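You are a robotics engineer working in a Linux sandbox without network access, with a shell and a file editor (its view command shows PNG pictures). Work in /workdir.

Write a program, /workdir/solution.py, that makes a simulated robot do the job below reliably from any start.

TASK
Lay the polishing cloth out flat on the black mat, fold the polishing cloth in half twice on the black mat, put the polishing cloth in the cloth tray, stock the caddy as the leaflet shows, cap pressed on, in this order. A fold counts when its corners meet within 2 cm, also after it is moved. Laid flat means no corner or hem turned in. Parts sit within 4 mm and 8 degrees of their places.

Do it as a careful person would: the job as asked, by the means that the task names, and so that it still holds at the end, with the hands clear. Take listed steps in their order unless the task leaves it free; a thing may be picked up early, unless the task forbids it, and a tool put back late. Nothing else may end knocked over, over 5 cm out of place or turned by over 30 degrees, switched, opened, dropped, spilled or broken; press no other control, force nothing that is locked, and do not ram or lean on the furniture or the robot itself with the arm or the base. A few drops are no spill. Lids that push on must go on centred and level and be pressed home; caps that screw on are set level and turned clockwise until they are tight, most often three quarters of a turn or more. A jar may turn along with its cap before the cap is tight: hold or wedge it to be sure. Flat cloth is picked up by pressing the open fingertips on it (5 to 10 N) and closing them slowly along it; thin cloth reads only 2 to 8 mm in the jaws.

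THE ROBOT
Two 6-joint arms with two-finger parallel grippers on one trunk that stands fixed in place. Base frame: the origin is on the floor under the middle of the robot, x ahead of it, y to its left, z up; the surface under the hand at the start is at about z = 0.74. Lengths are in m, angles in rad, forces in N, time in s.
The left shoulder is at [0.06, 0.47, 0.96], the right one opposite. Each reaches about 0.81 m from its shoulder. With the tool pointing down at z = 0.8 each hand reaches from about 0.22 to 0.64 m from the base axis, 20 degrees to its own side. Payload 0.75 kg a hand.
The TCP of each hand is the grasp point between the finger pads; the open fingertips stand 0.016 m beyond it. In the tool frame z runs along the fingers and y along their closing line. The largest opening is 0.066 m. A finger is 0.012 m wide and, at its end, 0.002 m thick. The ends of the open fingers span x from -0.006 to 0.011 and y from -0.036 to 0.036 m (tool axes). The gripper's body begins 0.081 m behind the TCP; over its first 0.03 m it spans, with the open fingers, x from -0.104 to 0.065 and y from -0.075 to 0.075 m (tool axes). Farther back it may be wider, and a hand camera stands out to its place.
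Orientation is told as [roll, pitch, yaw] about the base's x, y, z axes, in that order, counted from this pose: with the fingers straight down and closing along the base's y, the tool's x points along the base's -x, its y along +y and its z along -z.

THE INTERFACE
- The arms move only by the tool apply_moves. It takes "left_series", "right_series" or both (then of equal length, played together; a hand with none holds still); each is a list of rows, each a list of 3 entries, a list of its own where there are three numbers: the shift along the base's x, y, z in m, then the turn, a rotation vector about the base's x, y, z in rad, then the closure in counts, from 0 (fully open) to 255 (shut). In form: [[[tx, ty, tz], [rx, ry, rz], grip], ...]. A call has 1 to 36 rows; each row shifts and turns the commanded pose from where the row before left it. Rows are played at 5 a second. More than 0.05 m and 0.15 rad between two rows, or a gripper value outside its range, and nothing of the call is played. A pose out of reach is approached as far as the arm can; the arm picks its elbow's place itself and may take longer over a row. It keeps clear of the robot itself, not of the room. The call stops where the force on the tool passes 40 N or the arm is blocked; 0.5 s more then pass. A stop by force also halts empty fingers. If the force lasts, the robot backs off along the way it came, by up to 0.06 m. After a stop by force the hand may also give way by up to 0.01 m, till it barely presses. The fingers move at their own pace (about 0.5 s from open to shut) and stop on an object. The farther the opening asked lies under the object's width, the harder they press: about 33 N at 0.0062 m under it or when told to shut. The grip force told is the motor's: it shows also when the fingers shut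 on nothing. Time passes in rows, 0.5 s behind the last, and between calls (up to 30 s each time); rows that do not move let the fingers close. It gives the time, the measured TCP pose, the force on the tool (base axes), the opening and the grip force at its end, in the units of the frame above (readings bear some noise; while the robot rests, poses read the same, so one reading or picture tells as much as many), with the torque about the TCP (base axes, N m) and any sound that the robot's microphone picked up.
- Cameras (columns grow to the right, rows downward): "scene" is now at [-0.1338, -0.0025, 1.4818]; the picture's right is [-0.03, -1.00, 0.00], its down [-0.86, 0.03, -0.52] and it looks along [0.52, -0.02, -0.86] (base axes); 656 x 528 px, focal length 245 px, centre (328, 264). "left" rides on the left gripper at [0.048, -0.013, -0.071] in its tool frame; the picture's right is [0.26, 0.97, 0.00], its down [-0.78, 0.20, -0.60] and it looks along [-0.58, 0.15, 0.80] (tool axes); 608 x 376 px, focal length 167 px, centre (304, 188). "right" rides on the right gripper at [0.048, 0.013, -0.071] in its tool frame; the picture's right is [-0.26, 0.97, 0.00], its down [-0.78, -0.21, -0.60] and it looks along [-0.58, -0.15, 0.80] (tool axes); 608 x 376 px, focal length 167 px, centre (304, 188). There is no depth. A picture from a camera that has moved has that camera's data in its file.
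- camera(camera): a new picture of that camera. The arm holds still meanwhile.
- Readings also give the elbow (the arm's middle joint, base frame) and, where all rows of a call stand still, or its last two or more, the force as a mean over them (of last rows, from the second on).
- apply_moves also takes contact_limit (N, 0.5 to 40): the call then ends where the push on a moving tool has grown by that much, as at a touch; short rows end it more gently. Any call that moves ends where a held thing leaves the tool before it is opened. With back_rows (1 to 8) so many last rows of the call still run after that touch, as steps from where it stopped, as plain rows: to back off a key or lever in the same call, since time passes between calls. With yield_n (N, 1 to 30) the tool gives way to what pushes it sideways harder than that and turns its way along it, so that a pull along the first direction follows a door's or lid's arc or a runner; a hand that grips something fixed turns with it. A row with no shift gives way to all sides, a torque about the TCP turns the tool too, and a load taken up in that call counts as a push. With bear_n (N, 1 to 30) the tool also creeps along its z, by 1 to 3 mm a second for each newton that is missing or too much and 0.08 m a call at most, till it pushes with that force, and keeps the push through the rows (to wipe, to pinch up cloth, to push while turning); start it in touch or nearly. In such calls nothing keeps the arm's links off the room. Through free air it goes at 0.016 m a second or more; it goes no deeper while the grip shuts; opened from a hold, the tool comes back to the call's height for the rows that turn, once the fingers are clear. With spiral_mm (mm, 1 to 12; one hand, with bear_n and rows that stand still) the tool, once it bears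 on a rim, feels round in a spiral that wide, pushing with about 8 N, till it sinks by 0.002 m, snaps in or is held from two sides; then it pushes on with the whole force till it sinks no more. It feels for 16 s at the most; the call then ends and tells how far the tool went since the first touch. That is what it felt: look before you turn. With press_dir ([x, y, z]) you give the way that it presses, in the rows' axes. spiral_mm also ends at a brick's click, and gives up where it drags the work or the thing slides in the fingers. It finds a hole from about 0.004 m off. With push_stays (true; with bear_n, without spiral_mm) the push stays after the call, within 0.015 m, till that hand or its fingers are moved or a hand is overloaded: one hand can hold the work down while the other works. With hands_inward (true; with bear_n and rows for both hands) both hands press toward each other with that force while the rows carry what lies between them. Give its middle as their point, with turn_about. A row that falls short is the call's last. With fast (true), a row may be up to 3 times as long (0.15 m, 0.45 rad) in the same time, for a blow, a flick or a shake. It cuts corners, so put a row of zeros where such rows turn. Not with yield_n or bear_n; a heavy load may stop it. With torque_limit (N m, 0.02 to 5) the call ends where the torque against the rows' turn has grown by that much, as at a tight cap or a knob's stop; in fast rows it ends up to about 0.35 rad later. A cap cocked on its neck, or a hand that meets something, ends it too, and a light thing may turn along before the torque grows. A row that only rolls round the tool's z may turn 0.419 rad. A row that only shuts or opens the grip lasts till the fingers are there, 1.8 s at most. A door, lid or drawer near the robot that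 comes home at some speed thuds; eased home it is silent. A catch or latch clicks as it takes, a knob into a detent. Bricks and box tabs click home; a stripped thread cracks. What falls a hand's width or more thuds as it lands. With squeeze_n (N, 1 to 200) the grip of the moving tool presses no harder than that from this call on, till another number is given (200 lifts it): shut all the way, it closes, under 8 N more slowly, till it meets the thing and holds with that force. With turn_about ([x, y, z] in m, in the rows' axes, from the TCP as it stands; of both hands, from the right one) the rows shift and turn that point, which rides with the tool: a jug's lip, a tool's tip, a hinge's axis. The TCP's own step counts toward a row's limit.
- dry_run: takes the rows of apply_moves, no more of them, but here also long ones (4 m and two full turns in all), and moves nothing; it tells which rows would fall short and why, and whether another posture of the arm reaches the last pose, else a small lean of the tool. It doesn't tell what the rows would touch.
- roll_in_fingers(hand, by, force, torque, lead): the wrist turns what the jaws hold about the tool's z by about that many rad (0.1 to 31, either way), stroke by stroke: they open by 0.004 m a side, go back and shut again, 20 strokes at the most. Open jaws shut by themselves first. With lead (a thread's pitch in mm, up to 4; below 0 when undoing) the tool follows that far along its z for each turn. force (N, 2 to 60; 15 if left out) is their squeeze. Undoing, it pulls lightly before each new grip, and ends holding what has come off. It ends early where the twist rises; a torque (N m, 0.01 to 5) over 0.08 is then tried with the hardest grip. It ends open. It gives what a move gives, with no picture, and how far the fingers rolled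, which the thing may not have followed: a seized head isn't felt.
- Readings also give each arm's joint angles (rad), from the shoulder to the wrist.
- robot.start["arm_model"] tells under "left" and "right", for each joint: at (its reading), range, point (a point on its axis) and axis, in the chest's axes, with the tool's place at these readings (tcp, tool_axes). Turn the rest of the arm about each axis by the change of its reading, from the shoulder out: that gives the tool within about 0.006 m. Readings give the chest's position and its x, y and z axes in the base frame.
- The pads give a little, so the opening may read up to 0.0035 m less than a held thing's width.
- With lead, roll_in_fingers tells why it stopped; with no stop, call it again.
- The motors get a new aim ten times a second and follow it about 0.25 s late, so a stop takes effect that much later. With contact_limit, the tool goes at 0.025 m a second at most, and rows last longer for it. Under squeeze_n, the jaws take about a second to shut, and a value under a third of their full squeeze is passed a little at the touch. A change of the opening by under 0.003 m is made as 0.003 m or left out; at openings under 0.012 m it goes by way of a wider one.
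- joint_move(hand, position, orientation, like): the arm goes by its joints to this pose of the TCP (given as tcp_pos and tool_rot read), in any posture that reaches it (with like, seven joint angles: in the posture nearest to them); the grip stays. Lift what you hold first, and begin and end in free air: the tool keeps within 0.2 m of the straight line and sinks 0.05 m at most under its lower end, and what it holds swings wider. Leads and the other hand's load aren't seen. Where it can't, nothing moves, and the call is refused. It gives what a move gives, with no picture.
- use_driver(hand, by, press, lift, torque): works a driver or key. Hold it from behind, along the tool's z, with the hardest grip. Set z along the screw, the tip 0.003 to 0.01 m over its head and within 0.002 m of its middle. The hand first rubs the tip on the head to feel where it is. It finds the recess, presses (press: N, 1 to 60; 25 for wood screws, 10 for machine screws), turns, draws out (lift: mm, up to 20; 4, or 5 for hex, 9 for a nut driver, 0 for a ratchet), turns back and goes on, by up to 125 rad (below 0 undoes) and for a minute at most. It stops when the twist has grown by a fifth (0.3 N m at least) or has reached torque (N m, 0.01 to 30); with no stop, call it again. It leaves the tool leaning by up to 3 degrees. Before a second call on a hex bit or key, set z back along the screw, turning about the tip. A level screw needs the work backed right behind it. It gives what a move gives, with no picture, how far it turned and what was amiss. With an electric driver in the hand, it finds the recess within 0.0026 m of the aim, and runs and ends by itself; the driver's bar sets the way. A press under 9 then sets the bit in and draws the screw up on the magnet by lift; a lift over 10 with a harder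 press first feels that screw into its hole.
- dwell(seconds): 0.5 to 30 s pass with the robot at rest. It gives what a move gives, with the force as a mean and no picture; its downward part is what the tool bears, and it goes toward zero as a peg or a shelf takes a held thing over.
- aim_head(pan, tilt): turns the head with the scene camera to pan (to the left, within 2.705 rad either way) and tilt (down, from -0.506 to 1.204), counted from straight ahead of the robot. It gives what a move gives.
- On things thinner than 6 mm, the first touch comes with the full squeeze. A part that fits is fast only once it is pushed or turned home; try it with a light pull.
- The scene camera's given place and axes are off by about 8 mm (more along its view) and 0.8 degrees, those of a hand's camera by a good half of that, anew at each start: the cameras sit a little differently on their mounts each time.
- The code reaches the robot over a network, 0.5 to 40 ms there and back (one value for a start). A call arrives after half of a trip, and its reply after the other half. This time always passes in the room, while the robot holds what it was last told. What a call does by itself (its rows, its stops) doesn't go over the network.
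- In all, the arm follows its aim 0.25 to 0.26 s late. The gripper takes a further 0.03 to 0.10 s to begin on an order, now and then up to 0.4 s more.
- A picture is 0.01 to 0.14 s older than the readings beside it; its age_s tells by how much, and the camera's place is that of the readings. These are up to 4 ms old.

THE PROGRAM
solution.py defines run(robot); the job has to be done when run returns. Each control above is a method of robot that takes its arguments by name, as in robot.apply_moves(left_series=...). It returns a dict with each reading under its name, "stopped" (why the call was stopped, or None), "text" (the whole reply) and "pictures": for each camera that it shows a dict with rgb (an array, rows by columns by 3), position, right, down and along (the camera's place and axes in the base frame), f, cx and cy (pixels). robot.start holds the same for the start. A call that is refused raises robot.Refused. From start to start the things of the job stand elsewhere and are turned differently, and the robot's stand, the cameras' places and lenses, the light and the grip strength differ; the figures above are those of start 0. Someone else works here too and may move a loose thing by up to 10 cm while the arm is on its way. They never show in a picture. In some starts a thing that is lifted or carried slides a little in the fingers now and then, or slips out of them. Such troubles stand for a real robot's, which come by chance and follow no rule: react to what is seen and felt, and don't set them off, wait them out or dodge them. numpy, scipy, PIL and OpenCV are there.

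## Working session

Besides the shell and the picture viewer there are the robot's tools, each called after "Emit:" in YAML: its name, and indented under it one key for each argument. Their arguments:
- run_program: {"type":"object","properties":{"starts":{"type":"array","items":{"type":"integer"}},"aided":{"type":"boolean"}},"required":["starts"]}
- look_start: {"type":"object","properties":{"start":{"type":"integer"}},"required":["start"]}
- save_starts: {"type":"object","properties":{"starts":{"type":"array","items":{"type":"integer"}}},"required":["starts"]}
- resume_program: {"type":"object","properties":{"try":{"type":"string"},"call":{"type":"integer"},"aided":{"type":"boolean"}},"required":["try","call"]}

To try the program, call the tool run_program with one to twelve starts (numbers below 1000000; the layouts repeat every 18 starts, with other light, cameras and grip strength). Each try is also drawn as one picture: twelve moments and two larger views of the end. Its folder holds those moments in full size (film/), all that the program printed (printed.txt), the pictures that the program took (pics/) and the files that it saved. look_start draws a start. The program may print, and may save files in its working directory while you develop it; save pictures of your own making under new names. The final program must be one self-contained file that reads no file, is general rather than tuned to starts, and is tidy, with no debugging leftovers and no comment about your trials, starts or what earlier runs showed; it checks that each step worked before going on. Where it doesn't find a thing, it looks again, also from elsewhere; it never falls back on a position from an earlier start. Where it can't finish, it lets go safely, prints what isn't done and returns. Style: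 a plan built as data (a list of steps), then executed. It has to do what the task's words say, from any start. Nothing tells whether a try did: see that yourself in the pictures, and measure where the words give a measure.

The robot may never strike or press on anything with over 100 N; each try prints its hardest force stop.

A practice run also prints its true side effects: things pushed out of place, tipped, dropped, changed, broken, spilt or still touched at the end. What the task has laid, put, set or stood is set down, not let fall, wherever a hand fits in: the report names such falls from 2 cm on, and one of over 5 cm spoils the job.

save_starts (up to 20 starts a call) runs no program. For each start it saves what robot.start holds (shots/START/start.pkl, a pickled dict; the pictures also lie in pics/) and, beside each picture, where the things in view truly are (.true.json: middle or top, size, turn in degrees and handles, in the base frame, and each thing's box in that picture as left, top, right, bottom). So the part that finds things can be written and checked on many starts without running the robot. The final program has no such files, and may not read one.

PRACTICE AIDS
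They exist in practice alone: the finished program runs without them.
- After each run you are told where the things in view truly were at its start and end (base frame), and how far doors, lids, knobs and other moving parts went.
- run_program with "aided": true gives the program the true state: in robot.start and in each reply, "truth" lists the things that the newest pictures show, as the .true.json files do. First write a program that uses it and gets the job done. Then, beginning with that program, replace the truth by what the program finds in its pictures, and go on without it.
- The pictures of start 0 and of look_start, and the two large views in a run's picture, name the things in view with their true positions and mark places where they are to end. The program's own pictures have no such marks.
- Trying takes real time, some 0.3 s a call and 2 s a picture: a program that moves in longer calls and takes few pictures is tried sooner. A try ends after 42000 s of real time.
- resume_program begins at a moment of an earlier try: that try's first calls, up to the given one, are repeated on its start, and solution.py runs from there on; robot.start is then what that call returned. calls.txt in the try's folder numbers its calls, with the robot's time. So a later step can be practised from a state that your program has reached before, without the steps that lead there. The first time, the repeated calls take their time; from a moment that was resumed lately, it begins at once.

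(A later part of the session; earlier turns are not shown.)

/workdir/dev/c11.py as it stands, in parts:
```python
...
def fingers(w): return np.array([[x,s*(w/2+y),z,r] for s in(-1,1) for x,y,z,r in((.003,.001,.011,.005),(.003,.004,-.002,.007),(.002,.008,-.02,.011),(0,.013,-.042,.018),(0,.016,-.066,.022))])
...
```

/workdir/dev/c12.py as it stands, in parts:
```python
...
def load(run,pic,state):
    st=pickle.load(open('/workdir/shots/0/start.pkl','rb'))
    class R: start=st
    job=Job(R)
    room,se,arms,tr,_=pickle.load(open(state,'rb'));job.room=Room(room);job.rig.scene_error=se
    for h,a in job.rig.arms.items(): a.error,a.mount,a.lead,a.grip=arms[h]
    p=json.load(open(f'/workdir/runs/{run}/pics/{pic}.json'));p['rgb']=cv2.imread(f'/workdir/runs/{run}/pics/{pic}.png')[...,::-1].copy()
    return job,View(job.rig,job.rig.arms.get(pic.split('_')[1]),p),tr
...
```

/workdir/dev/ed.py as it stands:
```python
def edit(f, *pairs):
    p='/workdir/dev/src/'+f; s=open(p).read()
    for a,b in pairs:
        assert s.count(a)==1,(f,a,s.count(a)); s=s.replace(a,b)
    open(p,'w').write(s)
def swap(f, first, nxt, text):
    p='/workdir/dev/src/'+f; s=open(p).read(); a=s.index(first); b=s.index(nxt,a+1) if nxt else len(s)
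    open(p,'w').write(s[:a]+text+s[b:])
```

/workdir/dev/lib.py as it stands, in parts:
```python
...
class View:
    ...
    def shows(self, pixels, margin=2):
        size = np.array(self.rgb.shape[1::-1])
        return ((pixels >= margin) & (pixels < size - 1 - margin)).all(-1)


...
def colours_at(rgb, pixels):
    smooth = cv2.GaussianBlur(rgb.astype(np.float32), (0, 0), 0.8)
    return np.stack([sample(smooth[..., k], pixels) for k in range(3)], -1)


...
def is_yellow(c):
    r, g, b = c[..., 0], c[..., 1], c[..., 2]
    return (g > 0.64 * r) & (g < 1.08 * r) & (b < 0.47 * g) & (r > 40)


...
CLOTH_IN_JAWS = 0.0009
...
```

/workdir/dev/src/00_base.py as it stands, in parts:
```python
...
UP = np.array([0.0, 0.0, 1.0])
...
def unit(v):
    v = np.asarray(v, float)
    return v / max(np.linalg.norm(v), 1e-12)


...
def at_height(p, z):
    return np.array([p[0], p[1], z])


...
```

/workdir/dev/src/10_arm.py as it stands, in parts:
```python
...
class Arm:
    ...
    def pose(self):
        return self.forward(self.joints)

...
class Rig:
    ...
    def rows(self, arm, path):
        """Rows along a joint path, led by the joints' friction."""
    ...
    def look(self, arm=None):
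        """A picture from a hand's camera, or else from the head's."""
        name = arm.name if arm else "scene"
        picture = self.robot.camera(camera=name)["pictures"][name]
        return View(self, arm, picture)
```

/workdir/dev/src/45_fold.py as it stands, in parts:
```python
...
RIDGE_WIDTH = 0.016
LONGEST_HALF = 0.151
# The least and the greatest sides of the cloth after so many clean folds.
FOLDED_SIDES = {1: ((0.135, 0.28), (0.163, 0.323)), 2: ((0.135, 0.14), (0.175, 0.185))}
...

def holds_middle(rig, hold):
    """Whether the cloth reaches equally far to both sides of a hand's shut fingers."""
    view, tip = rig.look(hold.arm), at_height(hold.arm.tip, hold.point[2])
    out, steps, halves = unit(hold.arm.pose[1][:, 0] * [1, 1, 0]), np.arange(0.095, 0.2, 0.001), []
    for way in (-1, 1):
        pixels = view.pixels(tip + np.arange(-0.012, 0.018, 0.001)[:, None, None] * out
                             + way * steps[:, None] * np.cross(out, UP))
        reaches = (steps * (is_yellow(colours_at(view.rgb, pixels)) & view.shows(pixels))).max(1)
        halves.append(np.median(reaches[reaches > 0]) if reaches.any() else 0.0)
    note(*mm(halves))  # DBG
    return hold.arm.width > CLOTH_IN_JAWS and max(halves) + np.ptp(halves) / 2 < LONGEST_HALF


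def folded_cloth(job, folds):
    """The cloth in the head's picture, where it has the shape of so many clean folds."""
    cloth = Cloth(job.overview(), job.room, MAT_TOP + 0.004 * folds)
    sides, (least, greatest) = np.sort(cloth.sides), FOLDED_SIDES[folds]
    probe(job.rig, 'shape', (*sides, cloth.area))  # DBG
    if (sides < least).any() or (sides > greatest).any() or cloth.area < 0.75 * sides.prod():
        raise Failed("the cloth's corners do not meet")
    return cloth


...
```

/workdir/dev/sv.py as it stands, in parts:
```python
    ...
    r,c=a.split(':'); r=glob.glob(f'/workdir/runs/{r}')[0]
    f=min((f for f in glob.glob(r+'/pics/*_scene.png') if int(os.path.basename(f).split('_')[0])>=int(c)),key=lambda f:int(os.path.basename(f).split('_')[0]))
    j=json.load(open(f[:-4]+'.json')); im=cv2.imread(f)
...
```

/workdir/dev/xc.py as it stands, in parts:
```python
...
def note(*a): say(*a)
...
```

Emit:
run_program:
  starts: [648,649,650,651,652,653,654,655,656,657,658,659]

```text
start 648: the program ran to its end; ended at 882 s after 561 calls; force stops 0; side effects: none; picture: runs/166_start648/film.png
truly, at the start (base frame, m): polishing cloth middle [0.363, 0.294, 0.754], its own corners [[0.311, 0.366, 0.741], [0.277, 0.201, 0.745], [0.458, 0.208, 0.755], [0.456, 0.375, 0.741]], 37% lying open; black mat top [0.455, -0.05, 0.742], turned -90.0 degrees; cloth tray top [0.365, -0.395, 0.744], turned -90.0 degrees; cleaning caddy middle [0.516, 0.227, 0.757], turned -81.0 degrees; dropper bottle middle [0.533, -0.288, 0.78], turned 96.0 degrees; dust blower middle [0.644, -0.338, 0.797], turned 45.0 degrees; swab tube middle [0.545, -0.378, 0.78], turned -37.0 degrees; dropper cap middle [0.367, -0.574, 0.75], turned 5.0 degrees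; cloth tray middle [0.365, -0.395, 0.752], turned -90.0 degrees
truly, at the end (base frame, m): polishing cloth middle [0.419, -0.053, 0.744], its own corners [[0.273, 0.104, 0.743], [0.27, -0.193, 0.746], [0.558, -0.202, 0.75], [0.563, 0.092, 0.743]], 99% lying open; black mat top [0.455, -0.05, 0.742], turned -90.0 degrees; cloth tray top [0.365, -0.395, 0.744], turned -90.0 degrees; cleaning caddy middle [0.515, 0.227, 0.757], turned -84.0 degrees; dropper bottle middle [0.51, 0.28, 0.792], turned 94.0 degrees; dust blower middle [0.515, 0.224, 0.811], turned 44.0 degrees; swab tube middle [0.52, 0.17, 0.794], turned -43.0 degrees; dropper cap middle [0.51, 0.28, 0.826], turned -176.0 degrees; cloth tray middle [0.365, -0.395, 0.752], turned -90.0 degrees
Could not fold the cloth in half: the fingers did not get the cloth's middle.
Could not fold the cloth in half: the fingers did not get the cloth's middle.
Could not fold the cloth in half: the cloth no longer lies flat.
Could not fold the cloth in half: the fingers did not get the cloth's middle.
Could not put the caddy back: the caddy is not where it was.
Not done: fold the cloth in half; turn the halved cloth; fold the cloth in half again; put the cloth in the tray.

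start 649: the program ran to its end; ended at 718 s after 485 calls; force stops 0; side effects: none; picture: runs/166_start649/film.png
truly, at the start (base frame, m): polishing cloth middle [0.363, 0.262, 0.742], its own corners [[0.219, 0.43, 0.741], [0.197, 0.129, 0.738], [0.5, 0.102, 0.744], [0.522, 0.401, 0.741]], 100% lying open; black mat top [0.455, -0.05, 0.742], turned -90.0 degrees; cloth tray top [0.397, -0.404, 0.744], turned -90.0 degrees; cleaning caddy middle [0.551, 0.267, 0.756], turned -114.0 degrees; dropper bottle middle [0.555, -0.472, 0.78], turned 18.0 degrees; dust blower middle [0.697, -0.512, 0.797], turned 58.0 degrees; swab tube middle [0.541, -0.601, 0.78], turned 134.0 degrees; dropper cap middle [0.569, -0.357, 0.75], turned -67.0 degrees; cloth tray middle [0.397, -0.404, 0.752], turned -90.0 degrees
truly, at the end (base frame, m): polishing cloth middle [0.404, -0.399, 0.75], its own corners [[0.349, -0.323, 0.751], [0.328, -0.328, 0.745], [0.326, -0.325, 0.747], [0.34, -0.321, 0.749]], 26% lying open; black mat top [0.455, -0.05, 0.742], turned -90.0 degrees; cloth tray top [0.397, -0.404, 0.744], turned -90.0 degrees; cleaning caddy middle [0.551, 0.267, 0.756], turned -114.0 degrees; dropper bottle middle [0.572, 0.316, 0.792], turned 21.0 degrees; dust blower middle [0.549, 0.263, 0.809], turned 103.0 degrees; swab tube middle [0.528, 0.215, 0.792], turned -139.0 degrees; dropper cap middle [0.572, 0.316, 0.826], turned 0.0 degrees; cloth tray middle [0.397, -0.404, 0.752], turned -90.0 degrees
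All done.

start 650: the program ran to its end; ended at 896 s after 595 calls; force stops 0; side effects: none; picture: runs/166_start650/film.png
truly, at the start (base frame, m): polishing cloth middle [0.363, 0.294, 0.754], its own corners [[0.311, 0.366, 0.741], [0.277, 0.201, 0.745], [0.458, 0.208, 0.755], [0.456, 0.375, 0.741]], 37% lying open; black mat top [0.455, -0.05, 0.742], turned -90.0 degrees; cloth tray top [0.396, -0.436, 0.744], turned -90.0 degrees; cleaning caddy middle [0.557, 0.181, 0.757], turned -103.0 degrees; dropper bottle middle [0.67, -0.318, 0.78], turned 177.0 degrees; dust blower middle [0.609, -0.573, 0.797], turned 76.0 degrees; swab tube middle [0.404, -0.581, 0.78], turned -71.0 degrees; dropper cap middle [0.636, -0.372, 0.75], turned -178.0 degrees; cloth tray middle [0.396, -0.436, 0.752], turned -90.0 degrees
truly, at the end (base frame, m): polishing cloth middle [0.416, -0.43, 0.75], its own corners [[0.345, -0.356, 0.751], [0.363, -0.346, 0.745], [0.36, -0.347, 0.749], [0.359, -0.346, 0.751]], 26% lying open; black mat top [0.455, -0.05, 0.742], turned -90.0 degrees; cloth tray top [0.396, -0.436, 0.744], turned -90.0 degrees; cleaning caddy middle [0.557, 0.181, 0.757], turned -103.0 degrees; dropper bottle middle [0.569, 0.233, 0.792], turned 99.0 degrees; dust blower middle [0.555, 0.178, 0.811], turned -136.0 degrees; swab tube middle [0.543, 0.126, 0.795], turned -38.0 degrees; dropper cap middle [0.569, 0.234, 0.826], turned -137.0 degrees; cloth tray middle [0.396, -0.436, 0.752], turned -90.0 degrees
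Could not put the cloth in the tray: the cloth does not lie within the tray.
Could not put the cloth in the tray: the right arm did not arrive.
Could not put the cloth in the tray: the right arm did not arrive.
Looking again for the dropper cap: the cap is not where it was.
Not done: put the cloth in the tray.

start 651: the program ran to its end; ended at 704 s after 469 calls; force stops 0; side effects: none; picture: runs/166_start651/film.png
truly, at the start (base frame, m): polishing cloth middle [0.396, 0.272, 0.743], its own corners [[0.224, 0.409, 0.741], [0.261, 0.109, 0.743], [0.56, 0.15, 0.751], [0.527, 0.436, 0.741]], 100% lying open; black mat top [0.455, -0.05, 0.742], turned -90.0 degrees; cloth tray top [0.388, -0.415, 0.744], turned -90.0 degrees; cleaning caddy middle [0.555, 0.283, 0.756], turned -100.0 degrees; dropper bottle middle [0.709, -0.347, 0.78], turned -117.0 degrees; dust blower middle [0.411, -0.589, 0.797], turned 131.0 degrees; swab tube middle [0.656, -0.523, 0.78], turned -160.0 degrees; dropper cap middle [0.55, -0.29, 0.75], turned 29.0 degrees; cloth tray middle [0.388, -0.415, 0.752], turned -90.0 degrees
truly, at the end (base frame, m): polishing cloth middle [0.4, -0.412, 0.749], its own corners [[0.337, -0.337, 0.75], [0.328, -0.343, 0.745], [0.327, -0.34, 0.747], [0.332, -0.335, 0.748]], 26% lying open; black mat top [0.455, -0.05, 0.742], turned -90.0 degrees; cloth tray top [0.388, -0.415, 0.744], turned -90.0 degrees; cleaning caddy middle [0.555, 0.283, 0.756], turned -100.0 degrees; dropper bottle middle [0.564, 0.336, 0.792], turned -88.0 degrees; dust blower middle [0.554, 0.28, 0.809], turned 40.0 degrees; swab tube middle [0.545, 0.226, 0.792], turned -159.0 degrees; dropper cap middle [0.564, 0.336, 0.826],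 turned -15.0 degrees; cloth tray middle [0.388, -0.415, 0.752], turned -90.0 degrees
All done.

start 652: the program ran to its end; ended at 895 s after 618 calls; force stops 0; side effects: none; picture: runs/166_start652/film.png
truly, at the start (base frame, m): polishing cloth middle [0.359, 0.364, 0.74], its own corners [[0.184, 0.476, 0.708], [0.245, 0.184, 0.741], [0.538, 0.256, 0.742], [0.463, 0.548, 0.741]], 100% lying open; black mat top [0.455, -0.05, 0.742], turned -90.0 degrees; cloth tray top [0.405, -0.406, 0.744], turned -100.0 degrees; cleaning caddy middle [0.551, 0.295, 0.756], turned 95.0 degrees; dropper bottle middle [0.582, -0.495, 0.78], turned 120.0 degrees; dust blower middle [0.616, -0.421, 0.797], turned -32.0 degrees; swab tube middle [0.551, -0.568, 0.78], turned 48.0 degrees; dropper cap middle [0.608, -0.346, 0.75], turned 62.0 degrees; cloth tray middle [0.405, -0.406, 0.752], turned -100.0 degrees
truly, at the end (base frame, m): polishing cloth middle [0.415, -0.415, 0.749], its own corners [[0.365, -0.326, 0.754], [0.367, -0.328, 0.745], [0.367, -0.325, 0.747], [0.367, -0.324, 0.749]], 26% lying open; black mat top [0.455, -0.05, 0.742], turned -90.0 degrees; cloth tray top [0.405, -0.406, 0.744], turned -100.0 degrees; cleaning caddy middle [0.551, 0.295, 0.756], turned 94.0 degrees; dropper bottle middle [0.555, 0.242, 0.792], turned 125.0 degrees; dust blower middle [0.549, 0.3, 0.81], turned -16.0 degrees; swab tube middle [0.547, 0.353, 0.792], turned 85.0 degrees; dropper cap middle [0.555, 0.242, 0.826], turned 114.0 degrees; cloth tray middle [0.405, -0.406, 0.752], turned -100.0 degrees
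Looking again for the dropper bottle: a part slipped out of the fingers.
Looking again for the dropper bottle: the dropper bottle does not go into its well.
All done.

start 653: the program ran to its end; ended at 897 s after 601 calls; force stops 0; side effects: none; picture: runs/166_start653/film.png
truly, at the start (base frame, m): polishing cloth middle [0.409, 0.319, 0.741], its own corners [[0.254, 0.477, 0.741], [0.251, 0.175, 0.741], [0.555, 0.167, 0.742], [0.558, 0.467, 0.741]], 100% lying open; black mat top [0.455, -0.05, 0.742], turned -90.0 degrees; cloth tray top [0.38, -0.397, 0.744], turned -94.0 degrees; cleaning caddy middle [0.594, 0.324, 0.756], turned 98.0 degrees; dropper bottle middle [0.705, -0.269, 0.78], turned 14.0 degrees; dust blower middle [0.714, -0.375, 0.797], turned 174.0 degrees; swab tube middle [0.567, -0.531, 0.78], turned 108.0 degrees; dropper cap middle [0.612, -0.306, 0.75], turned 33.0 degrees; cloth tray middle [0.38, -0.397, 0.752], turned -94.0 degrees
truly, at the end (base frame, m): polishing cloth middle [0.392, -0.403, 0.75], its own corners [[0.345, -0.317, 0.757], [0.318, -0.334, 0.745], [0.318, -0.327, 0.747], [0.328, -0.326, 0.75]], 26% lying open; black mat top [0.455, -0.05, 0.742], turned -90.0 degrees; cloth tray top [0.38, -0.397, 0.744], turned -94.0 degrees; cleaning caddy middle [0.587, 0.326, 0.756], turned 99.0 degrees; dropper bottle middle [0.596, 0.273, 0.792], turned 69.0 degrees; dust blower middle [0.584, 0.331, 0.811], turned -108.0 degrees; swab tube middle [0.578, 0.383, 0.792], turned 108.0 degrees; dropper cap middle [0.596, 0.273, 0.826], turned -69.0 degrees; cloth tray middle [0.38, -0.397, 0.752], turned -94.0 degrees
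Could not take the caddy off the cloth: a part slipped out of the fingers.
Looking again for the dropper bottle: a part slipped out of the fingers.
Looking again for the dropper cap: the cap is not where it was.
Looking again for the dust blower: a part slipped out of the fingers.
All done.

start 654: the program ran to its end; ended at 810 s after 520 calls; force stops 0; side effects: none; picture: runs/166_start654/film.png
truly, at the start (base frame, m): polishing cloth middle [0.333, 0.284, 0.739], its own corners [[0.195, 0.444, 0.712], [0.194, 0.141, 0.707], [0.476, 0.131, 0.744], [0.481, 0.433, 0.741]], 100% lying open; black mat top [0.455, -0.05, 0.742], turned -90.0 degrees; cloth tray top [0.365, -0.395, 0.744], turned -90.0 degrees; cleaning caddy middle [0.591, 0.314, 0.756], turned 40.0 degrees; dropper bottle middle [0.611, -0.399, 0.78], turned -141.0 degrees; dust blower middle [0.501, -0.579, 0.797], turned -57.0 degrees; swab tube middle [0.602, -0.299, 0.78], turned -66.0 degrees; dropper cap middle [0.647, -0.464, 0.75], turned -48.0 degrees; cloth tray middle [0.365, -0.395, 0.752], turned -90.0 degrees
truly, at the end (base frame, m): polishing cloth middle [0.381, -0.399, 0.749], its own corners [[0.312, -0.322, 0.75], [0.316, -0.324, 0.745], [0.315, -0.32, 0.747], [0.317, -0.321, 0.749]], 26% lying open; black mat top [0.455, -0.05, 0.742], turned -90.0 degrees; cloth tray top [0.365, -0.395, 0.744], turned -90.0 degrees; cleaning caddy middle [0.595, 0.317, 0.756], turned 39.0 degrees; dropper bottle middle [0.553, 0.283, 0.792], turned -142.0 degrees; dust blower middle [0.598, 0.32, 0.809], turned -147.0 degrees; swab tube middle [0.64, 0.353, 0.792], turned -20.0 degrees; dropper cap middle [0.553, 0.283, 0.826], turned -32.0 degrees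; cloth tray middle [0.365, -0.395, 0.752], turned -90.0 degrees
All done.

start 655: the program ran to its end; ended at 802 s after 475 calls; force stops 0; side effects: none; picture: runs/166_start655/film.png
truly, at the start (base frame, m): polishing cloth middle [0.383, 0.274, 0.742], its own corners [[0.263, 0.46, 0.741], [0.201, 0.164, 0.74], [0.495, 0.096, 0.744], [0.547, 0.388, 0.775]], 100% lying open; black mat top [0.455, -0.05, 0.742], turned -90.0 degrees; cloth tray top [0.373, -0.416, 0.744], turned -93.0 degrees; cleaning caddy middle [0.571, 0.316, 0.756], turned 100.0 degrees; dropper bottle middle [0.59, -0.338, 0.78], turned 133.0 degrees; dust blower middle [0.572, -0.589, 0.797], turned -32.0 degrees; swab tube middle [0.599, -0.509, 0.78], turned -102.0 degrees; dropper cap middle [0.652, -0.345, 0.75], turned -81.0 degrees; cloth tray middle [0.373, -0.416, 0.752], turned -93.0 degrees
truly, at the end (base frame, m): polishing cloth middle [0.416, -0.039, 0.743], its own corners [[0.27, 0.121, 0.743], [0.264, -0.182, 0.743], [0.55, -0.196, 0.744], [0.566, 0.101, 0.743]], 99% lying open; black mat top [0.455, -0.05, 0.742], turned -90.0 degrees; cloth tray top [0.373, -0.416, 0.744], turned -93.0 degrees; cleaning caddy middle [0.567, 0.32, 0.756], turned 104.0 degrees; dropper bottle middle [0.58, 0.269, 0.792], turned 139.0 degrees; dust blower middle [0.566, 0.323, 0.809], turned 16.0 degrees; swab tube middle [0.552, 0.376, 0.792], turned -103.0 degrees; dropper cap middle [0.58, 0.269, 0.826], turned 8.0 degrees; cloth tray middle [0.373, -0.416, 0.752], turned -93.0 degrees
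Could not fold the cloth in half: the cloth no longer lies flat.
Could not fold the cloth in half: the fingers did not get the cloth's middle.
Could not fold the cloth in half: the fingers did not get the cloth's middle.
Could not fold the cloth in half: the fingers did not get the cloth's middle.
Not done: fold the cloth in half; turn the halved cloth; fold the cloth in half again; put the cloth in the tray.

start 656: the program ran to its end; ended at 810 s after 527 calls; force stops 0; side effects: none; picture: runs/166_start656/film.png
truly, at the start (base frame, m): polishing cloth middle [0.363, 0.347, 0.741], its own corners [[0.224, 0.52, 0.741], [0.193, 0.219, 0.736], [0.493, 0.181, 0.742], [0.525, 0.482, 0.741]], 100% lying open; black mat top [0.455, -0.05, 0.742], turned -90.0 degrees; cloth tray top [0.375, -0.396, 0.744], turned -87.0 degrees; cleaning caddy middle [0.609, 0.339, 0.756], turned 52.0 degrees; dropper bottle middle [0.566, -0.418, 0.78], turned 56.0 degrees; dust blower middle [0.505, -0.565, 0.797], turned -72.0 degrees; swab tube middle [0.727, -0.376, 0.78], turned 8.0 degrees; dropper cap middle [0.556, -0.346, 0.75], turned 36.0 degrees; cloth tray middle [0.375, -0.396, 0.752], turned -87.0 degrees
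truly, at the end (base frame, m): polishing cloth middle [0.395, -0.404, 0.749], its own corners [[0.326, -0.325, 0.754], [0.334, -0.326, 0.745], [0.333, -0.323, 0.747], [0.336, -0.322, 0.749]], 26% lying open; black mat top [0.455, -0.05, 0.742], turned -90.0 degrees; cloth tray top [0.375, -0.396, 0.744], turned -87.0 degrees; cleaning caddy middle [0.608, 0.342, 0.756], turned 55.0 degrees; dropper bottle middle [0.577, 0.298, 0.792], turned 60.0 degrees; dust blower middle [0.612, 0.345, 0.809], turned 61.0 degrees; swab tube middle [0.643, 0.389, 0.792], turned 54.0 degrees; dropper cap middle [0.577, 0.298, 0.826], turned 97.0 degrees; cloth tray middle [0.375, -0.396, 0.752], turned -87.0 degrees
Looking again for the dropper cap: the cap is not where it was.
All done.

start 657: the program ran to its end; ended at 785 s after 507 calls; force stops 0; side effects: none; picture: runs/166_start657/film.png
truly, at the start (base frame, m): polishing cloth middle [0.35, 0.335, 0.74], its own corners [[0.223, 0.517, 0.741], [0.19, 0.22, 0.706], [0.468, 0.161, 0.743], [0.521, 0.458, 0.741]], 100% lying open; black mat top [0.455, -0.05, 0.742], turned -90.0 degrees; cloth tray top [0.394, -0.402, 0.744], turned -95.0 degrees; cleaning caddy middle [0.578, 0.24, 0.756], turned -138.0 degrees; dropper bottle middle [0.579, -0.333, 0.78], turned -178.0 degrees; dust blower middle [0.579, -0.467, 0.797], turned 62.0 degrees; swab tube middle [0.652, -0.556, 0.78], turned -134.0 degrees; dropper cap middle [0.582, -0.547, 0.75], turned -125.0 degrees; cloth tray middle [0.394, -0.402, 0.752], turned -95.0 degrees
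truly, at the end (base frame, m): polishing cloth middle [0.404, -0.399, 0.749], its own corners [[0.336, -0.319, 0.751], [0.349, -0.315, 0.745], [0.349, -0.314, 0.748], [0.347, -0.314, 0.749]], 27% lying open; black mat top [0.455, -0.05, 0.742], turned -90.0 degrees; cloth tray top [0.394, -0.402, 0.744], turned -95.0 degrees; cleaning caddy middle [0.579, 0.239, 0.756], turned -138.0 degrees; dropper bottle middle [0.619, 0.275, 0.792], turned -176.0 degrees; dust blower middle [0.577, 0.236, 0.809], turned 91.0 degrees; swab tube middle [0.536, 0.2, 0.792], turned -103.0 degrees; dropper cap middle [0.619, 0.275, 0.826], turned 15.0 degrees; cloth tray middle [0.394, -0.402, 0.752], turned -95.0 degrees
All done.

start 658: the program ran to its end; ended at 777 s after 507 calls; force stops 0; side effects: none; picture: runs/166_start658/film.png
truly, at the start (base frame, m): polishing cloth middle [0.418, 0.292, 0.743], its own corners [[0.298, 0.476, 0.741], [0.238, 0.181, 0.741], [0.534, 0.117, 0.744], [0.588, 0.389, 0.744]], 100% lying open; black mat top [0.455, -0.05, 0.742], turned -90.0 degrees; cloth tray top [0.408, -0.408, 0.744], turned -95.0 degrees; cleaning caddy middle [0.598, 0.298, 0.756], turned 126.0 degrees; dropper bottle middle [0.617, -0.411, 0.78], turned 164.0 degrees; dust blower middle [0.481, -0.591, 0.797], turned -20.0 degrees; swab tube middle [0.666, -0.576, 0.78], turned 98.0 degrees; dropper cap middle [0.685, -0.323, 0.75], turned 83.0 degrees; cloth tray middle [0.408, -0.408, 0.752], turned -95.0 degrees
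truly, at the end (base frame, m): polishing cloth middle [0.421, -0.409, 0.749], its own corners [[0.365, -0.331, 0.75], [0.357, -0.332, 0.745], [0.355, -0.328, 0.747], [0.345, -0.342, 0.748]], 27% lying open; black mat top [0.455, -0.05, 0.742], turned -90.0 degrees; cloth tray top [0.408, -0.408, 0.744], turned -95.0 degrees; cleaning caddy middle [0.598, 0.298, 0.756], turned 126.0 degrees; dropper bottle middle [0.631, 0.255, 0.792], turned 164.0 degrees; dust blower middle [0.597, 0.301, 0.809], turned -80.0 degrees; swab tube middle [0.563, 0.345, 0.792], turned 158.0 degrees; dropper cap middle [0.631, 0.255, 0.826], turned 97.0 degrees; cloth tray middle [0.408, -0.408, 0.752], turned -95.0 degrees
Looking again for the dropper cap: the dropper cap is not where it was.
All done.

start 659: the program ran to its end; ended at 811 s after 528 calls; force stops 0; side effects: none; picture: runs/166_start659/film.png
truly, at the start (base frame, m): polishing cloth middle [0.35, 0.292, 0.74], its own corners [[0.216, 0.469, 0.741], [0.188, 0.169, 0.713], [0.475, 0.123, 0.742], [0.516, 0.422, 0.741]], 100% lying open; black mat top [0.455, -0.1, 0.742], turned -90.0 degrees; cloth tray top [0.373, -0.461, 0.744], turned -88.0 degrees; cleaning caddy middle [0.615, 0.242, 0.756], turned -178.0 degrees; dropper bottle middle [0.527, -0.577, 0.78], turned 100.0 degrees; dust blower middle [0.695, -0.478, 0.797], turned -38.0 degrees; swab tube middle [0.597, -0.456, 0.78], turned -54.0 degrees; dropper cap middle [0.632, -0.402, 0.75], turned -170.0 degrees; cloth tray middle [0.373, -0.461, 0.752], turned -88.0 degrees
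truly, at the end (base frame, m): polishing cloth middle [0.383, -0.461, 0.749], its own corners [[0.329, -0.382, 0.75], [0.311, -0.385, 0.745], [0.312, -0.383, 0.748], [0.325, -0.383, 0.749]], 26% lying open; black mat top [0.455, -0.1, 0.742], turned -90.0 degrees; cloth tray top [0.373, -0.461, 0.744], turned -88.0 degrees; cleaning caddy middle [0.615, 0.242, 0.756], turned -178.0 degrees; dropper bottle middle [0.669, 0.243, 0.792], turned 85.0 degrees; dust blower middle [0.61, 0.242, 0.809], turned 7.0 degrees; swab tube middle [0.557, 0.24, 0.792], turned -40.0 degrees; dropper cap middle [0.669, 0.243, 0.826], turned 15.0 degrees; cloth tray middle [0.373, -0.461, 0.752], turned -88.0 degrees
All done.
```

```bash
cd /workdir; ls runs/166_start655/pics | grep png | tr '\n' ' '; echo; cat dev/tv.py; cat dev/st.py
```

```text
000_left.png 000_right.png 000_scene.png 003_scene.png 006_left.png 007_right.png 011_left.png 012_right.png 015_left.png 016_right.png 020_left.png 021_right.png 025_left.png 026_right.png 029_left.png 030_right.png 034_left.png 035_right.png 039_left.png 040_right.png 042_scene.png 043_scene.png 071_scene.png 087_scene.png 101_scene.png 114_scene.png 129_scene.png 130_scene.png 131_scene.png 133_scene.png 145_scene.png 146_scene.png 147_scene.png 165_left.png 173_scene.png 189_scene.png 200_scene.png 201_scene.png 202_scene.png 218_left.png 229_scene.png 243_scene.png 258_scene.png 259_scene.png 260_scene.png 276_left.png 284_scene.png 288_left.png 293_right.png 297_right.png 316_left.png 336_scene.png 340_left.png 342_scene.png 346_left.png 351_right.png 356_right.png 372_left.png 378_left.png 383_left.png 405_scene.png 409_left.png 411_scene.png 415_left.png 420_right.png 438_left.png 459_scene.png 463_left.png 465_scene.png 469_left.png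 474_right.png 492_left.png 511_scene.png 515_left.png 519_left.png 
# tv.py RUN stage[,stage] cols half [tag]: top views centred on the cloth at the recorded stage ends
import sys,glob,json,os,cv2,pickle,numpy as np
run,stages,cols,half=sys.argv[1],sys.argv[2].split(','),int(sys.argv[3]),float(sys.argv[4]); ims=[]; N=1900//cols
for st in stages:
  for r in sorted(glob.glob(f'/workdir/runs/{run}')):
    if not os.path.exists(r+'/res.pkl'): continue
    rec=[x for x in pickle.load(open(r+'/res.pkl','rb')) if x['stage']==st.split(':')[0] and x['tag']==(st+':end').split(':')[1]]
    if not rec: continue
    calls=[l.split() for l in open(r+'/calls.txt') if l.split() and l.split()[0].isdigit()]
    pics=sorted(glob.glob(r+'/pics/*.png'),key=lambda f:int(os.path.basename(f).split('_')[0]))
    n=sum(1 for c in calls if c[3].startswith('camera') and int(c[0])>rec[-1]['call']); f=pics[len(pics)-1-n]
    j=json.load(open(f[:-4]+'.json')); im=cv2.imread(f)
    def top(c,half,N):
        X,Y=np.meshgrid(np.linspace(c[0]+half,c[0]-half,N),np.linspace(c[1]+half,c[1]-half,N),indexing='ij'); P=np.dstack([X,Y,X*0+.747])-j['position']
        c3=P@np.array([j['right'],j['down'],j['along']]).T
        return cv2.remap(im,(c3[...,:2]/c3[...,2:]*j['f']+[j['cx']-.5,j['cy']-.5]).astype(np.float32),None,cv2.INTER_CUBIC),X,Y
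    o,X,Y=top(rec[-1]['c'].mean(0),.25,100); o=o.astype(float); m=(o[...,1]>.64*o[...,2])&(o[...,1]<1.08*o[...,2])&(o[...,0]<.47*o[...,1])&(o[...,2]>60)
    o=top((np.median(X[m]),np.median(Y[m])),half,N)[0]; cv2.putText(o,r[-3:]+' '+st,(4,14),0,.45,(0,0,255),2); ims.append(o)
while len(ims)%cols: ims.append(ims[0]*0)
cv2.imwrite('/workdir/v/a.png',np.vstack([np.hstack(ims[i:i+cols]) for i in range(0,len(ims),cols)]))
# st.py RUN tags: the three pictures taken at those probes, and the corners
import sys,glob,os,cv2,pickle,numpy as np
np.set_printoptions(precision=0,suppress=True,linewidth=200)
rows=[]
for r in sorted(glob.glob('/workdir/runs/'+sys.argv[1])):
    R=pickle.load(open(r+'/res.pkl','rb'))
    calls=[l.split() for l in open(r+'/calls.txt') if l.split() and l.split()[0].isdigit()]
    pics=sorted(glob.glob(r+'/pics/*.png'),key=lambda f:int(os.path.basename(f).split('_')[0]))
    for x in R:
        L=x.setdefault('L',globals().get('L')) if x['tag']!='shape' else globals().get('L')
        if x['stage'] in ('f2','tray') and x['tag'] not in ('shape','front','felt','in','mid6','before') and len(sys.argv)<4: print(r[-3:],'%6s'%x['tag'],x['L']*1e3,*((x['c'][[1,2,3,0]]-x['L']*[1,1,0]-[0,0,.742])*1e3))
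        if x['tag'] in sys.argv[2].split(','):
            n=sum(1 for c in calls if c[3].startswith('camera') and int(c[0])>x['call']); k=len(pics)-1-n
            ims=[cv2.imread(f) for f in pics[k:k+3]]
            ims[0]=cv2.resize(ims[0][180:274,285:379],(376,376),interpolation=cv2.INTER_CUBIC)
            cv2.putText(ims[0],r[-3:]+x['tag'],(4,14),0,.5,(0,0,255),2); rows.append(np.hstack(ims))
cv2.imwrite('/workdir/v/a.png',np.vstack(rows))
```

View /workdir/runs/166_start655/film.png

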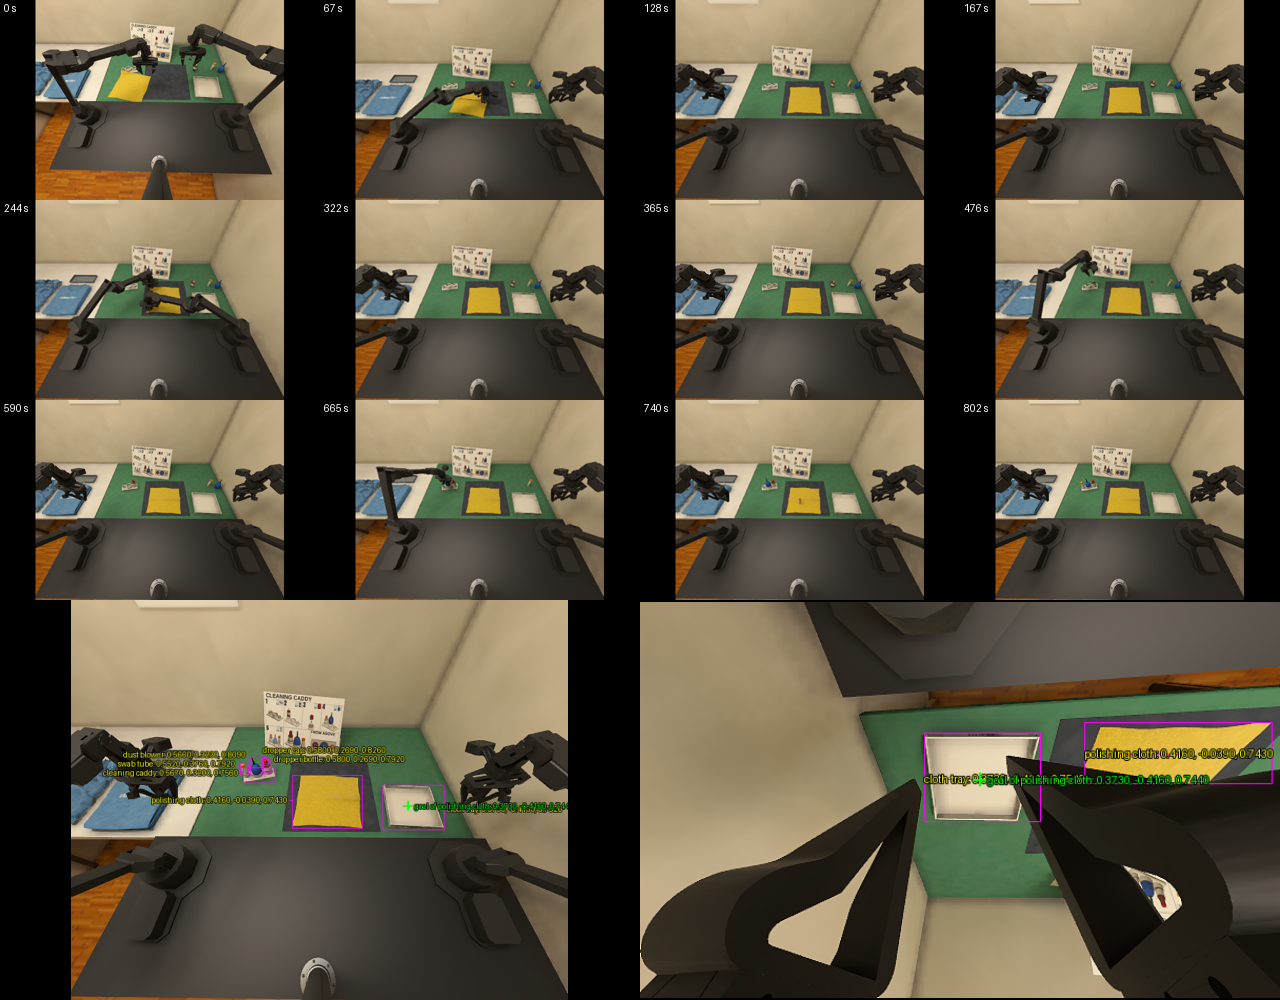

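```bash
cd /workdir; ls runs/166_start648/pics | grep -E "left|right" | grep png | sed -n 19,32p | tr '\n' ' '; echo; ls runs/166_start651/pics | grep -E "left|right" | grep png | sed -n 19,24p | tr '\n' ' '; for r in runs/166_*; do python3 -c "
import json,sys
print('$r'[-3:], *[round(json.load(open('$r/pics/000_%s.json'%c))['f']) for c in ('scene','left','right')], end=' | ')"; done; echo; for r in runs/164_* runs/158_*; do python3 -c "
import json,sys
print('$r'[-3:], *[round(json.load(open('$r/pics/000_%s.json'%c))['f']) for c in ('scene','left','right')], end=' | ')"; done
cat > dev/mont.py <<'EOF'
import sys,cv2,numpy as np,glob
cols=int(sys.argv[1]); ims=[]
for a in sys.argv[2:]:
    r,ns=a.split(':')
    for n in ns.split(','):
        f=glob.glob(f'/workdir/runs/{r}/pics/{int(n):03d}_*.png')[0]; im=cv2.resize(cv2.imread(f),(608,376)); cv2.putText(im,r[-3:]+' '+n,(4,16),0,.55,(0,0,255),2); ims.append(im)
while len(ims)%cols: ims.append(ims[0]*0)
cv2.imwrite('/workdir/v/a.png',np.vstack([np.hstack(ims[i:i+cols]) for i in range(0,len(ims),cols)]))
EOF
```

```text
114_left.png 119_left.png 156_left.png 230_left.png 326_left.png 340_left.png 344_left.png 352_left.png 356_left.png 376_left.png 382_left.png 387_right.png 405_left.png 429_left.png 
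094_left.png 095_right.png 148_left.png 176_left.png 181_right.png 197_left.png 648 250 167 167 | 649 299 167 167 | 650 253 167 167 | 651 279 167 167 | 652 335 167 167 | 653 297 167 167 | 654 250 167 167 | 655 252 167 167 | 656 271 167 167 | 657 262 167 167 | 658 322 167 167 | 659 260 167 167 | 
609 313 167 167 | 610 270 167 167 | 611 303 167 167 | 612 248 167 167 | 613 255 167 167 | 614 270 167 167 | 615 266 167 167 | 616 286 167 167 | 622 262 167 167 | 623 249 167 167 | 625 311 167 167 | 629 270 167 167 | 597 245 167 167 | 598 246 167 167 | 599 258 167 167 | 600 301 167 167 | 601 318 167 167 | 602 281 167 167 | 603 286 167 167 | 604 315 167 167 | 605 269 167 167 | 606 265 167 167 | 607 307 167 167 | 608 272 167 167 | 
```

```bash
cd /workdir; python3 dev/mont.py 3 166_start655:165,218,276 166_start648:156,230,326 166_start651:94,95
```

```text
(no output)
```

View /workdir/v/a.png

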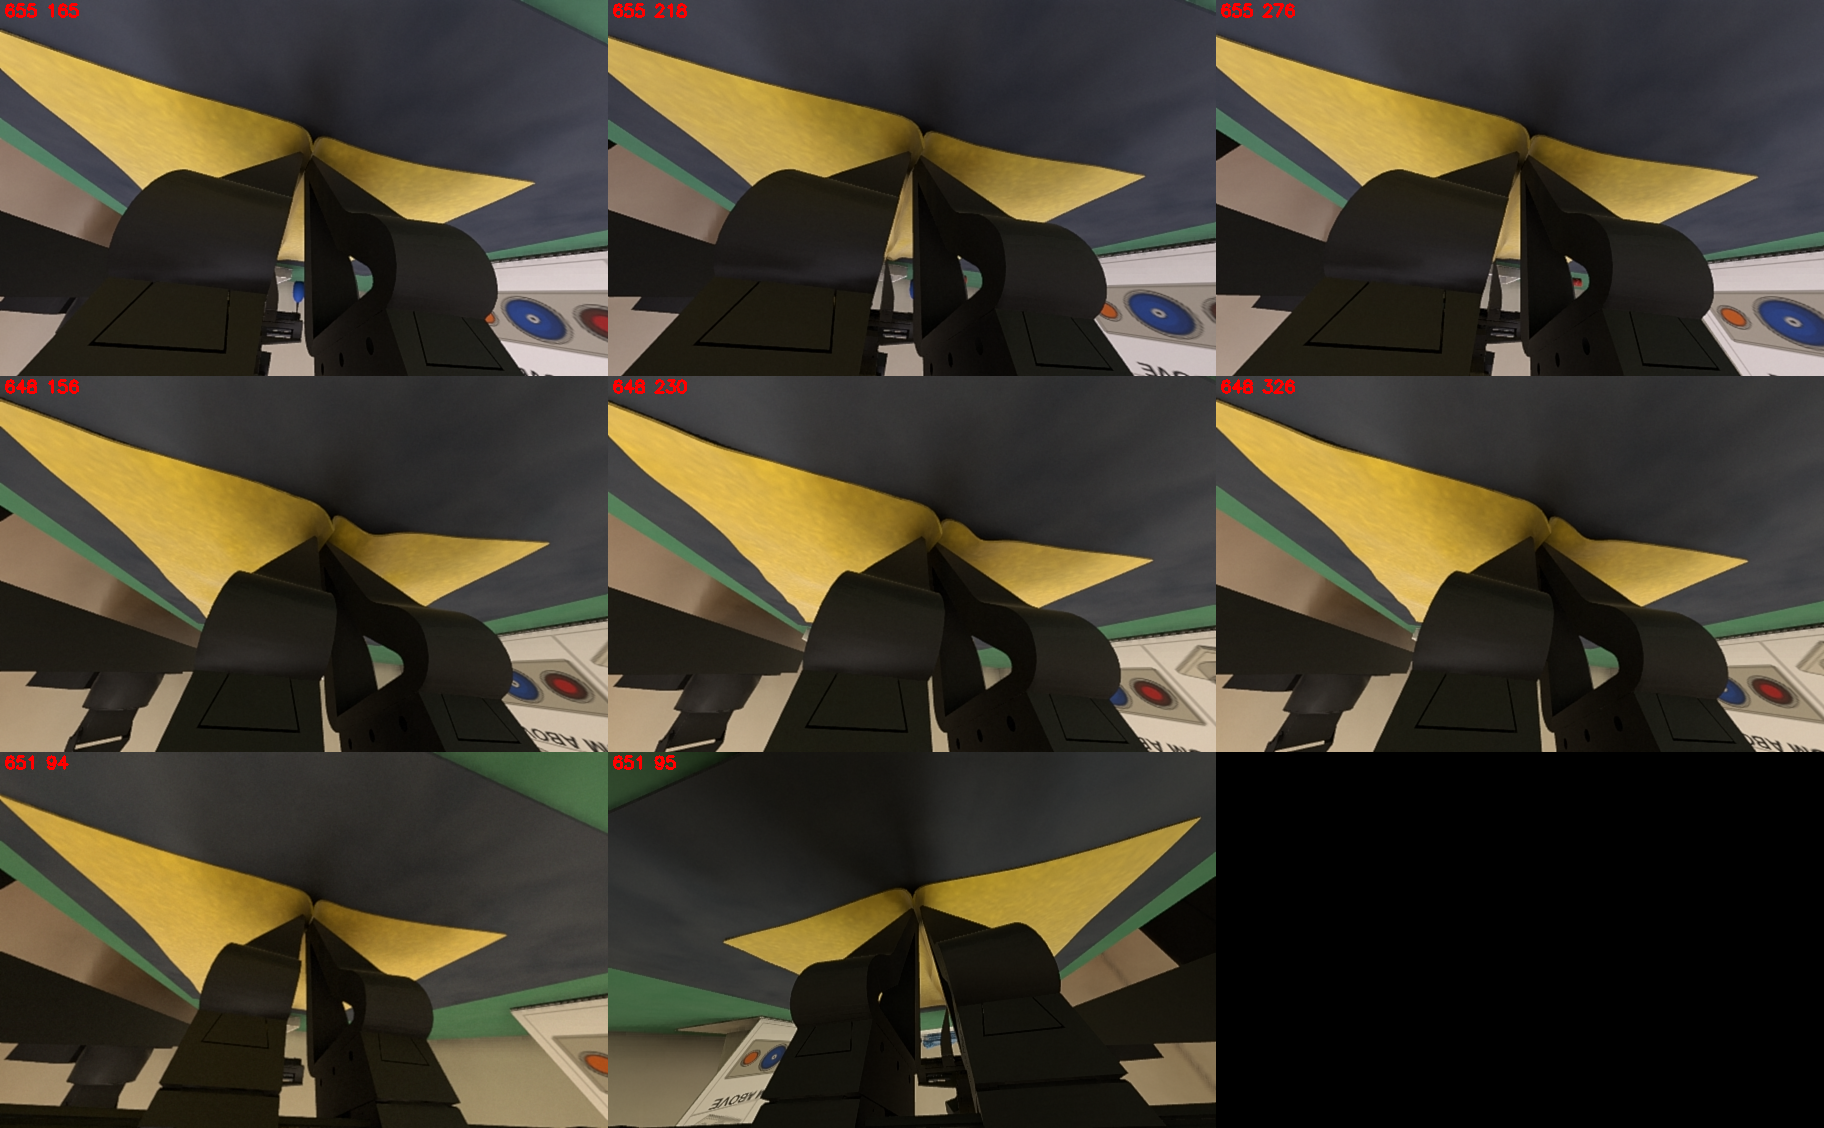

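```bash
cd /workdir/dev; cat > /tmp/e.py <<'EOF'
from ed import *
swap('45_fold.py', 'def holds_middle(', 'def folded_cloth(', '''def holds_middle(rig, hold):
    """Whether the cloth reaches equally far to both sides of a hand's shut fingers.
    A half that runs out of the picture has what the other one leaves over."""
    view, tip = rig.look(hold.arm), at_height(hold.arm.tip, hold.point[2])
    out, steps, halves = unit(hold.arm.pose[1][:, 0] * [1, 1, 0]), np.arange(0.095, 0.2, 0.001), []
    for way in (-1, 1):
        pixels = view.pixels(tip + np.arange(-0.012, 0.018, 0.001)[:, None, None] * out
                             + way * steps[:, None] * np.cross(out, UP))
        cloth = is_yellow(colours_at(view.rgb, pixels)) & view.shows(pixels)
        if cloth.any() and view.shows(pixels[cloth], 8).all():
            halves.append(np.median((steps * cloth).max(1)[cloth.any(1)]))
    note(*mm(halves))  # DBG
    if len(halves) == 1:
        halves.append(BOTH_HALVES - halves[0])
    return hold.arm.width > CLOTH_IN_JAWS and bool(halves) and max(halves) + np.ptp(halves) / 2 < LONGEST_HALF


''')
edit('45_fold.py', ('LONGEST_HALF = 0.151\n', 'BOTH_HALVES = 0.269\nLONGEST_HALF = 0.151\n'))
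EOF
PYTHONPATH=. python3 /tmp/e.py; grep -ohE "flat[0-9]+( \| hover[^|]*)* \| [0-9]+ [0-9]+ \| [0-9]+ [0-9]+" ../runs/1[456]*/printed.txt | sed 's/.*| \([0-9]* [0-9]* | [0-9]* [0-9]*\)$/\1/; s/ | / /' | python3 -c "
import sys,numpy as np
a=np.array([list(map(int,l.split())) for l in sys.stdin]); print(len(a)); print(np.percentile(a,[0,3,10,50,90,97,100],axis=0).round())"
cat > uv.py <<'EOF'
# uv.py RUNS cols half: unaided runs, top views of the cloth after fold 2 and in the tray
import sys,glob,json,os,cv2,numpy as np
cols,half=int(sys.argv[2]),float(sys.argv[3]); N=1900//cols; rows=[[],[],[]]
for r in sorted(sum((glob.glob('/workdir/runs/'+a) for a in sys.argv[1].split(',')),[])):
    pics=sorted(glob.glob(r+'/pics/*_scene.png'),key=lambda f:int(os.path.basename(f).split('_')[0])); got={}
    for f in pics[1:]:
        j=json.load(open(f[:-4]+'.json')); im=cv2.imread(f)
        def top(c,half,N):
            X,Y=np.meshgrid(np.linspace(c[0]+half,c[0]-half,N),np.linspace(c[1]+half,c[1]-half,N),indexing='ij'); P=np.dstack([X,Y,X*0+.747])-j['position']
            c3=P@np.array([j['right'],j['down'],j['along']]).T
            return cv2.remap(im,(c3[...,:2]/c3[...,2:]*j['f']+[j['cx']-.5,j['cy']-.5]).astype(np.float32),None,cv2.INTER_CUBIC),X,Y
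        o,X,Y=top((.45,-.2),.4,200); o=o.astype(float); m=(o[...,1]>.64*o[...,2])&(o[...,1]<1.08*o[...,2])&(o[...,0]<.47*o[...,1])&(o[...,2]>60)
        a=m.sum()*.004**2; c=(np.median(X[m]),np.median(Y[m]))
        k=0 if .04<a<.052 and X[m].std()>Y[m].std() else 1 if .017<a<.027 and c[1]>-.25 else 2 if .012<a<.027 and c[1]<-.25 else None
        if k is not None and (k not in got or k==1):
            o=top(c,half*(1.6 if k==0 else 1),N)[0]; cv2.putText(o,r[-3:]+' '+os.path.basename(f)[:3],(4,14),0,.45,(0,0,255),2); got[k]=o
    for k in range(3): rows[k].append(got.get(k,np.zeros((N,N,3),np.uint8)))
cv2.imwrite('/workdir/v/a.png',np.vstack([np.hstack(r) for r in rows]))
EOF
python3 uv.py '166_start649,166_start650,166_start653,166_start658,166_start659,166_start654' 6 .115
```

```text
44
[[126. 110. 104. 121.]
 [129. 114. 120. 126.]
 [132. 120. 129. 131.]
 [136. 130. 135. 134.]
 [138. 133. 137. 135.]
 [139. 134. 138. 136.]
 [142. 136. 142. 136.]]
```

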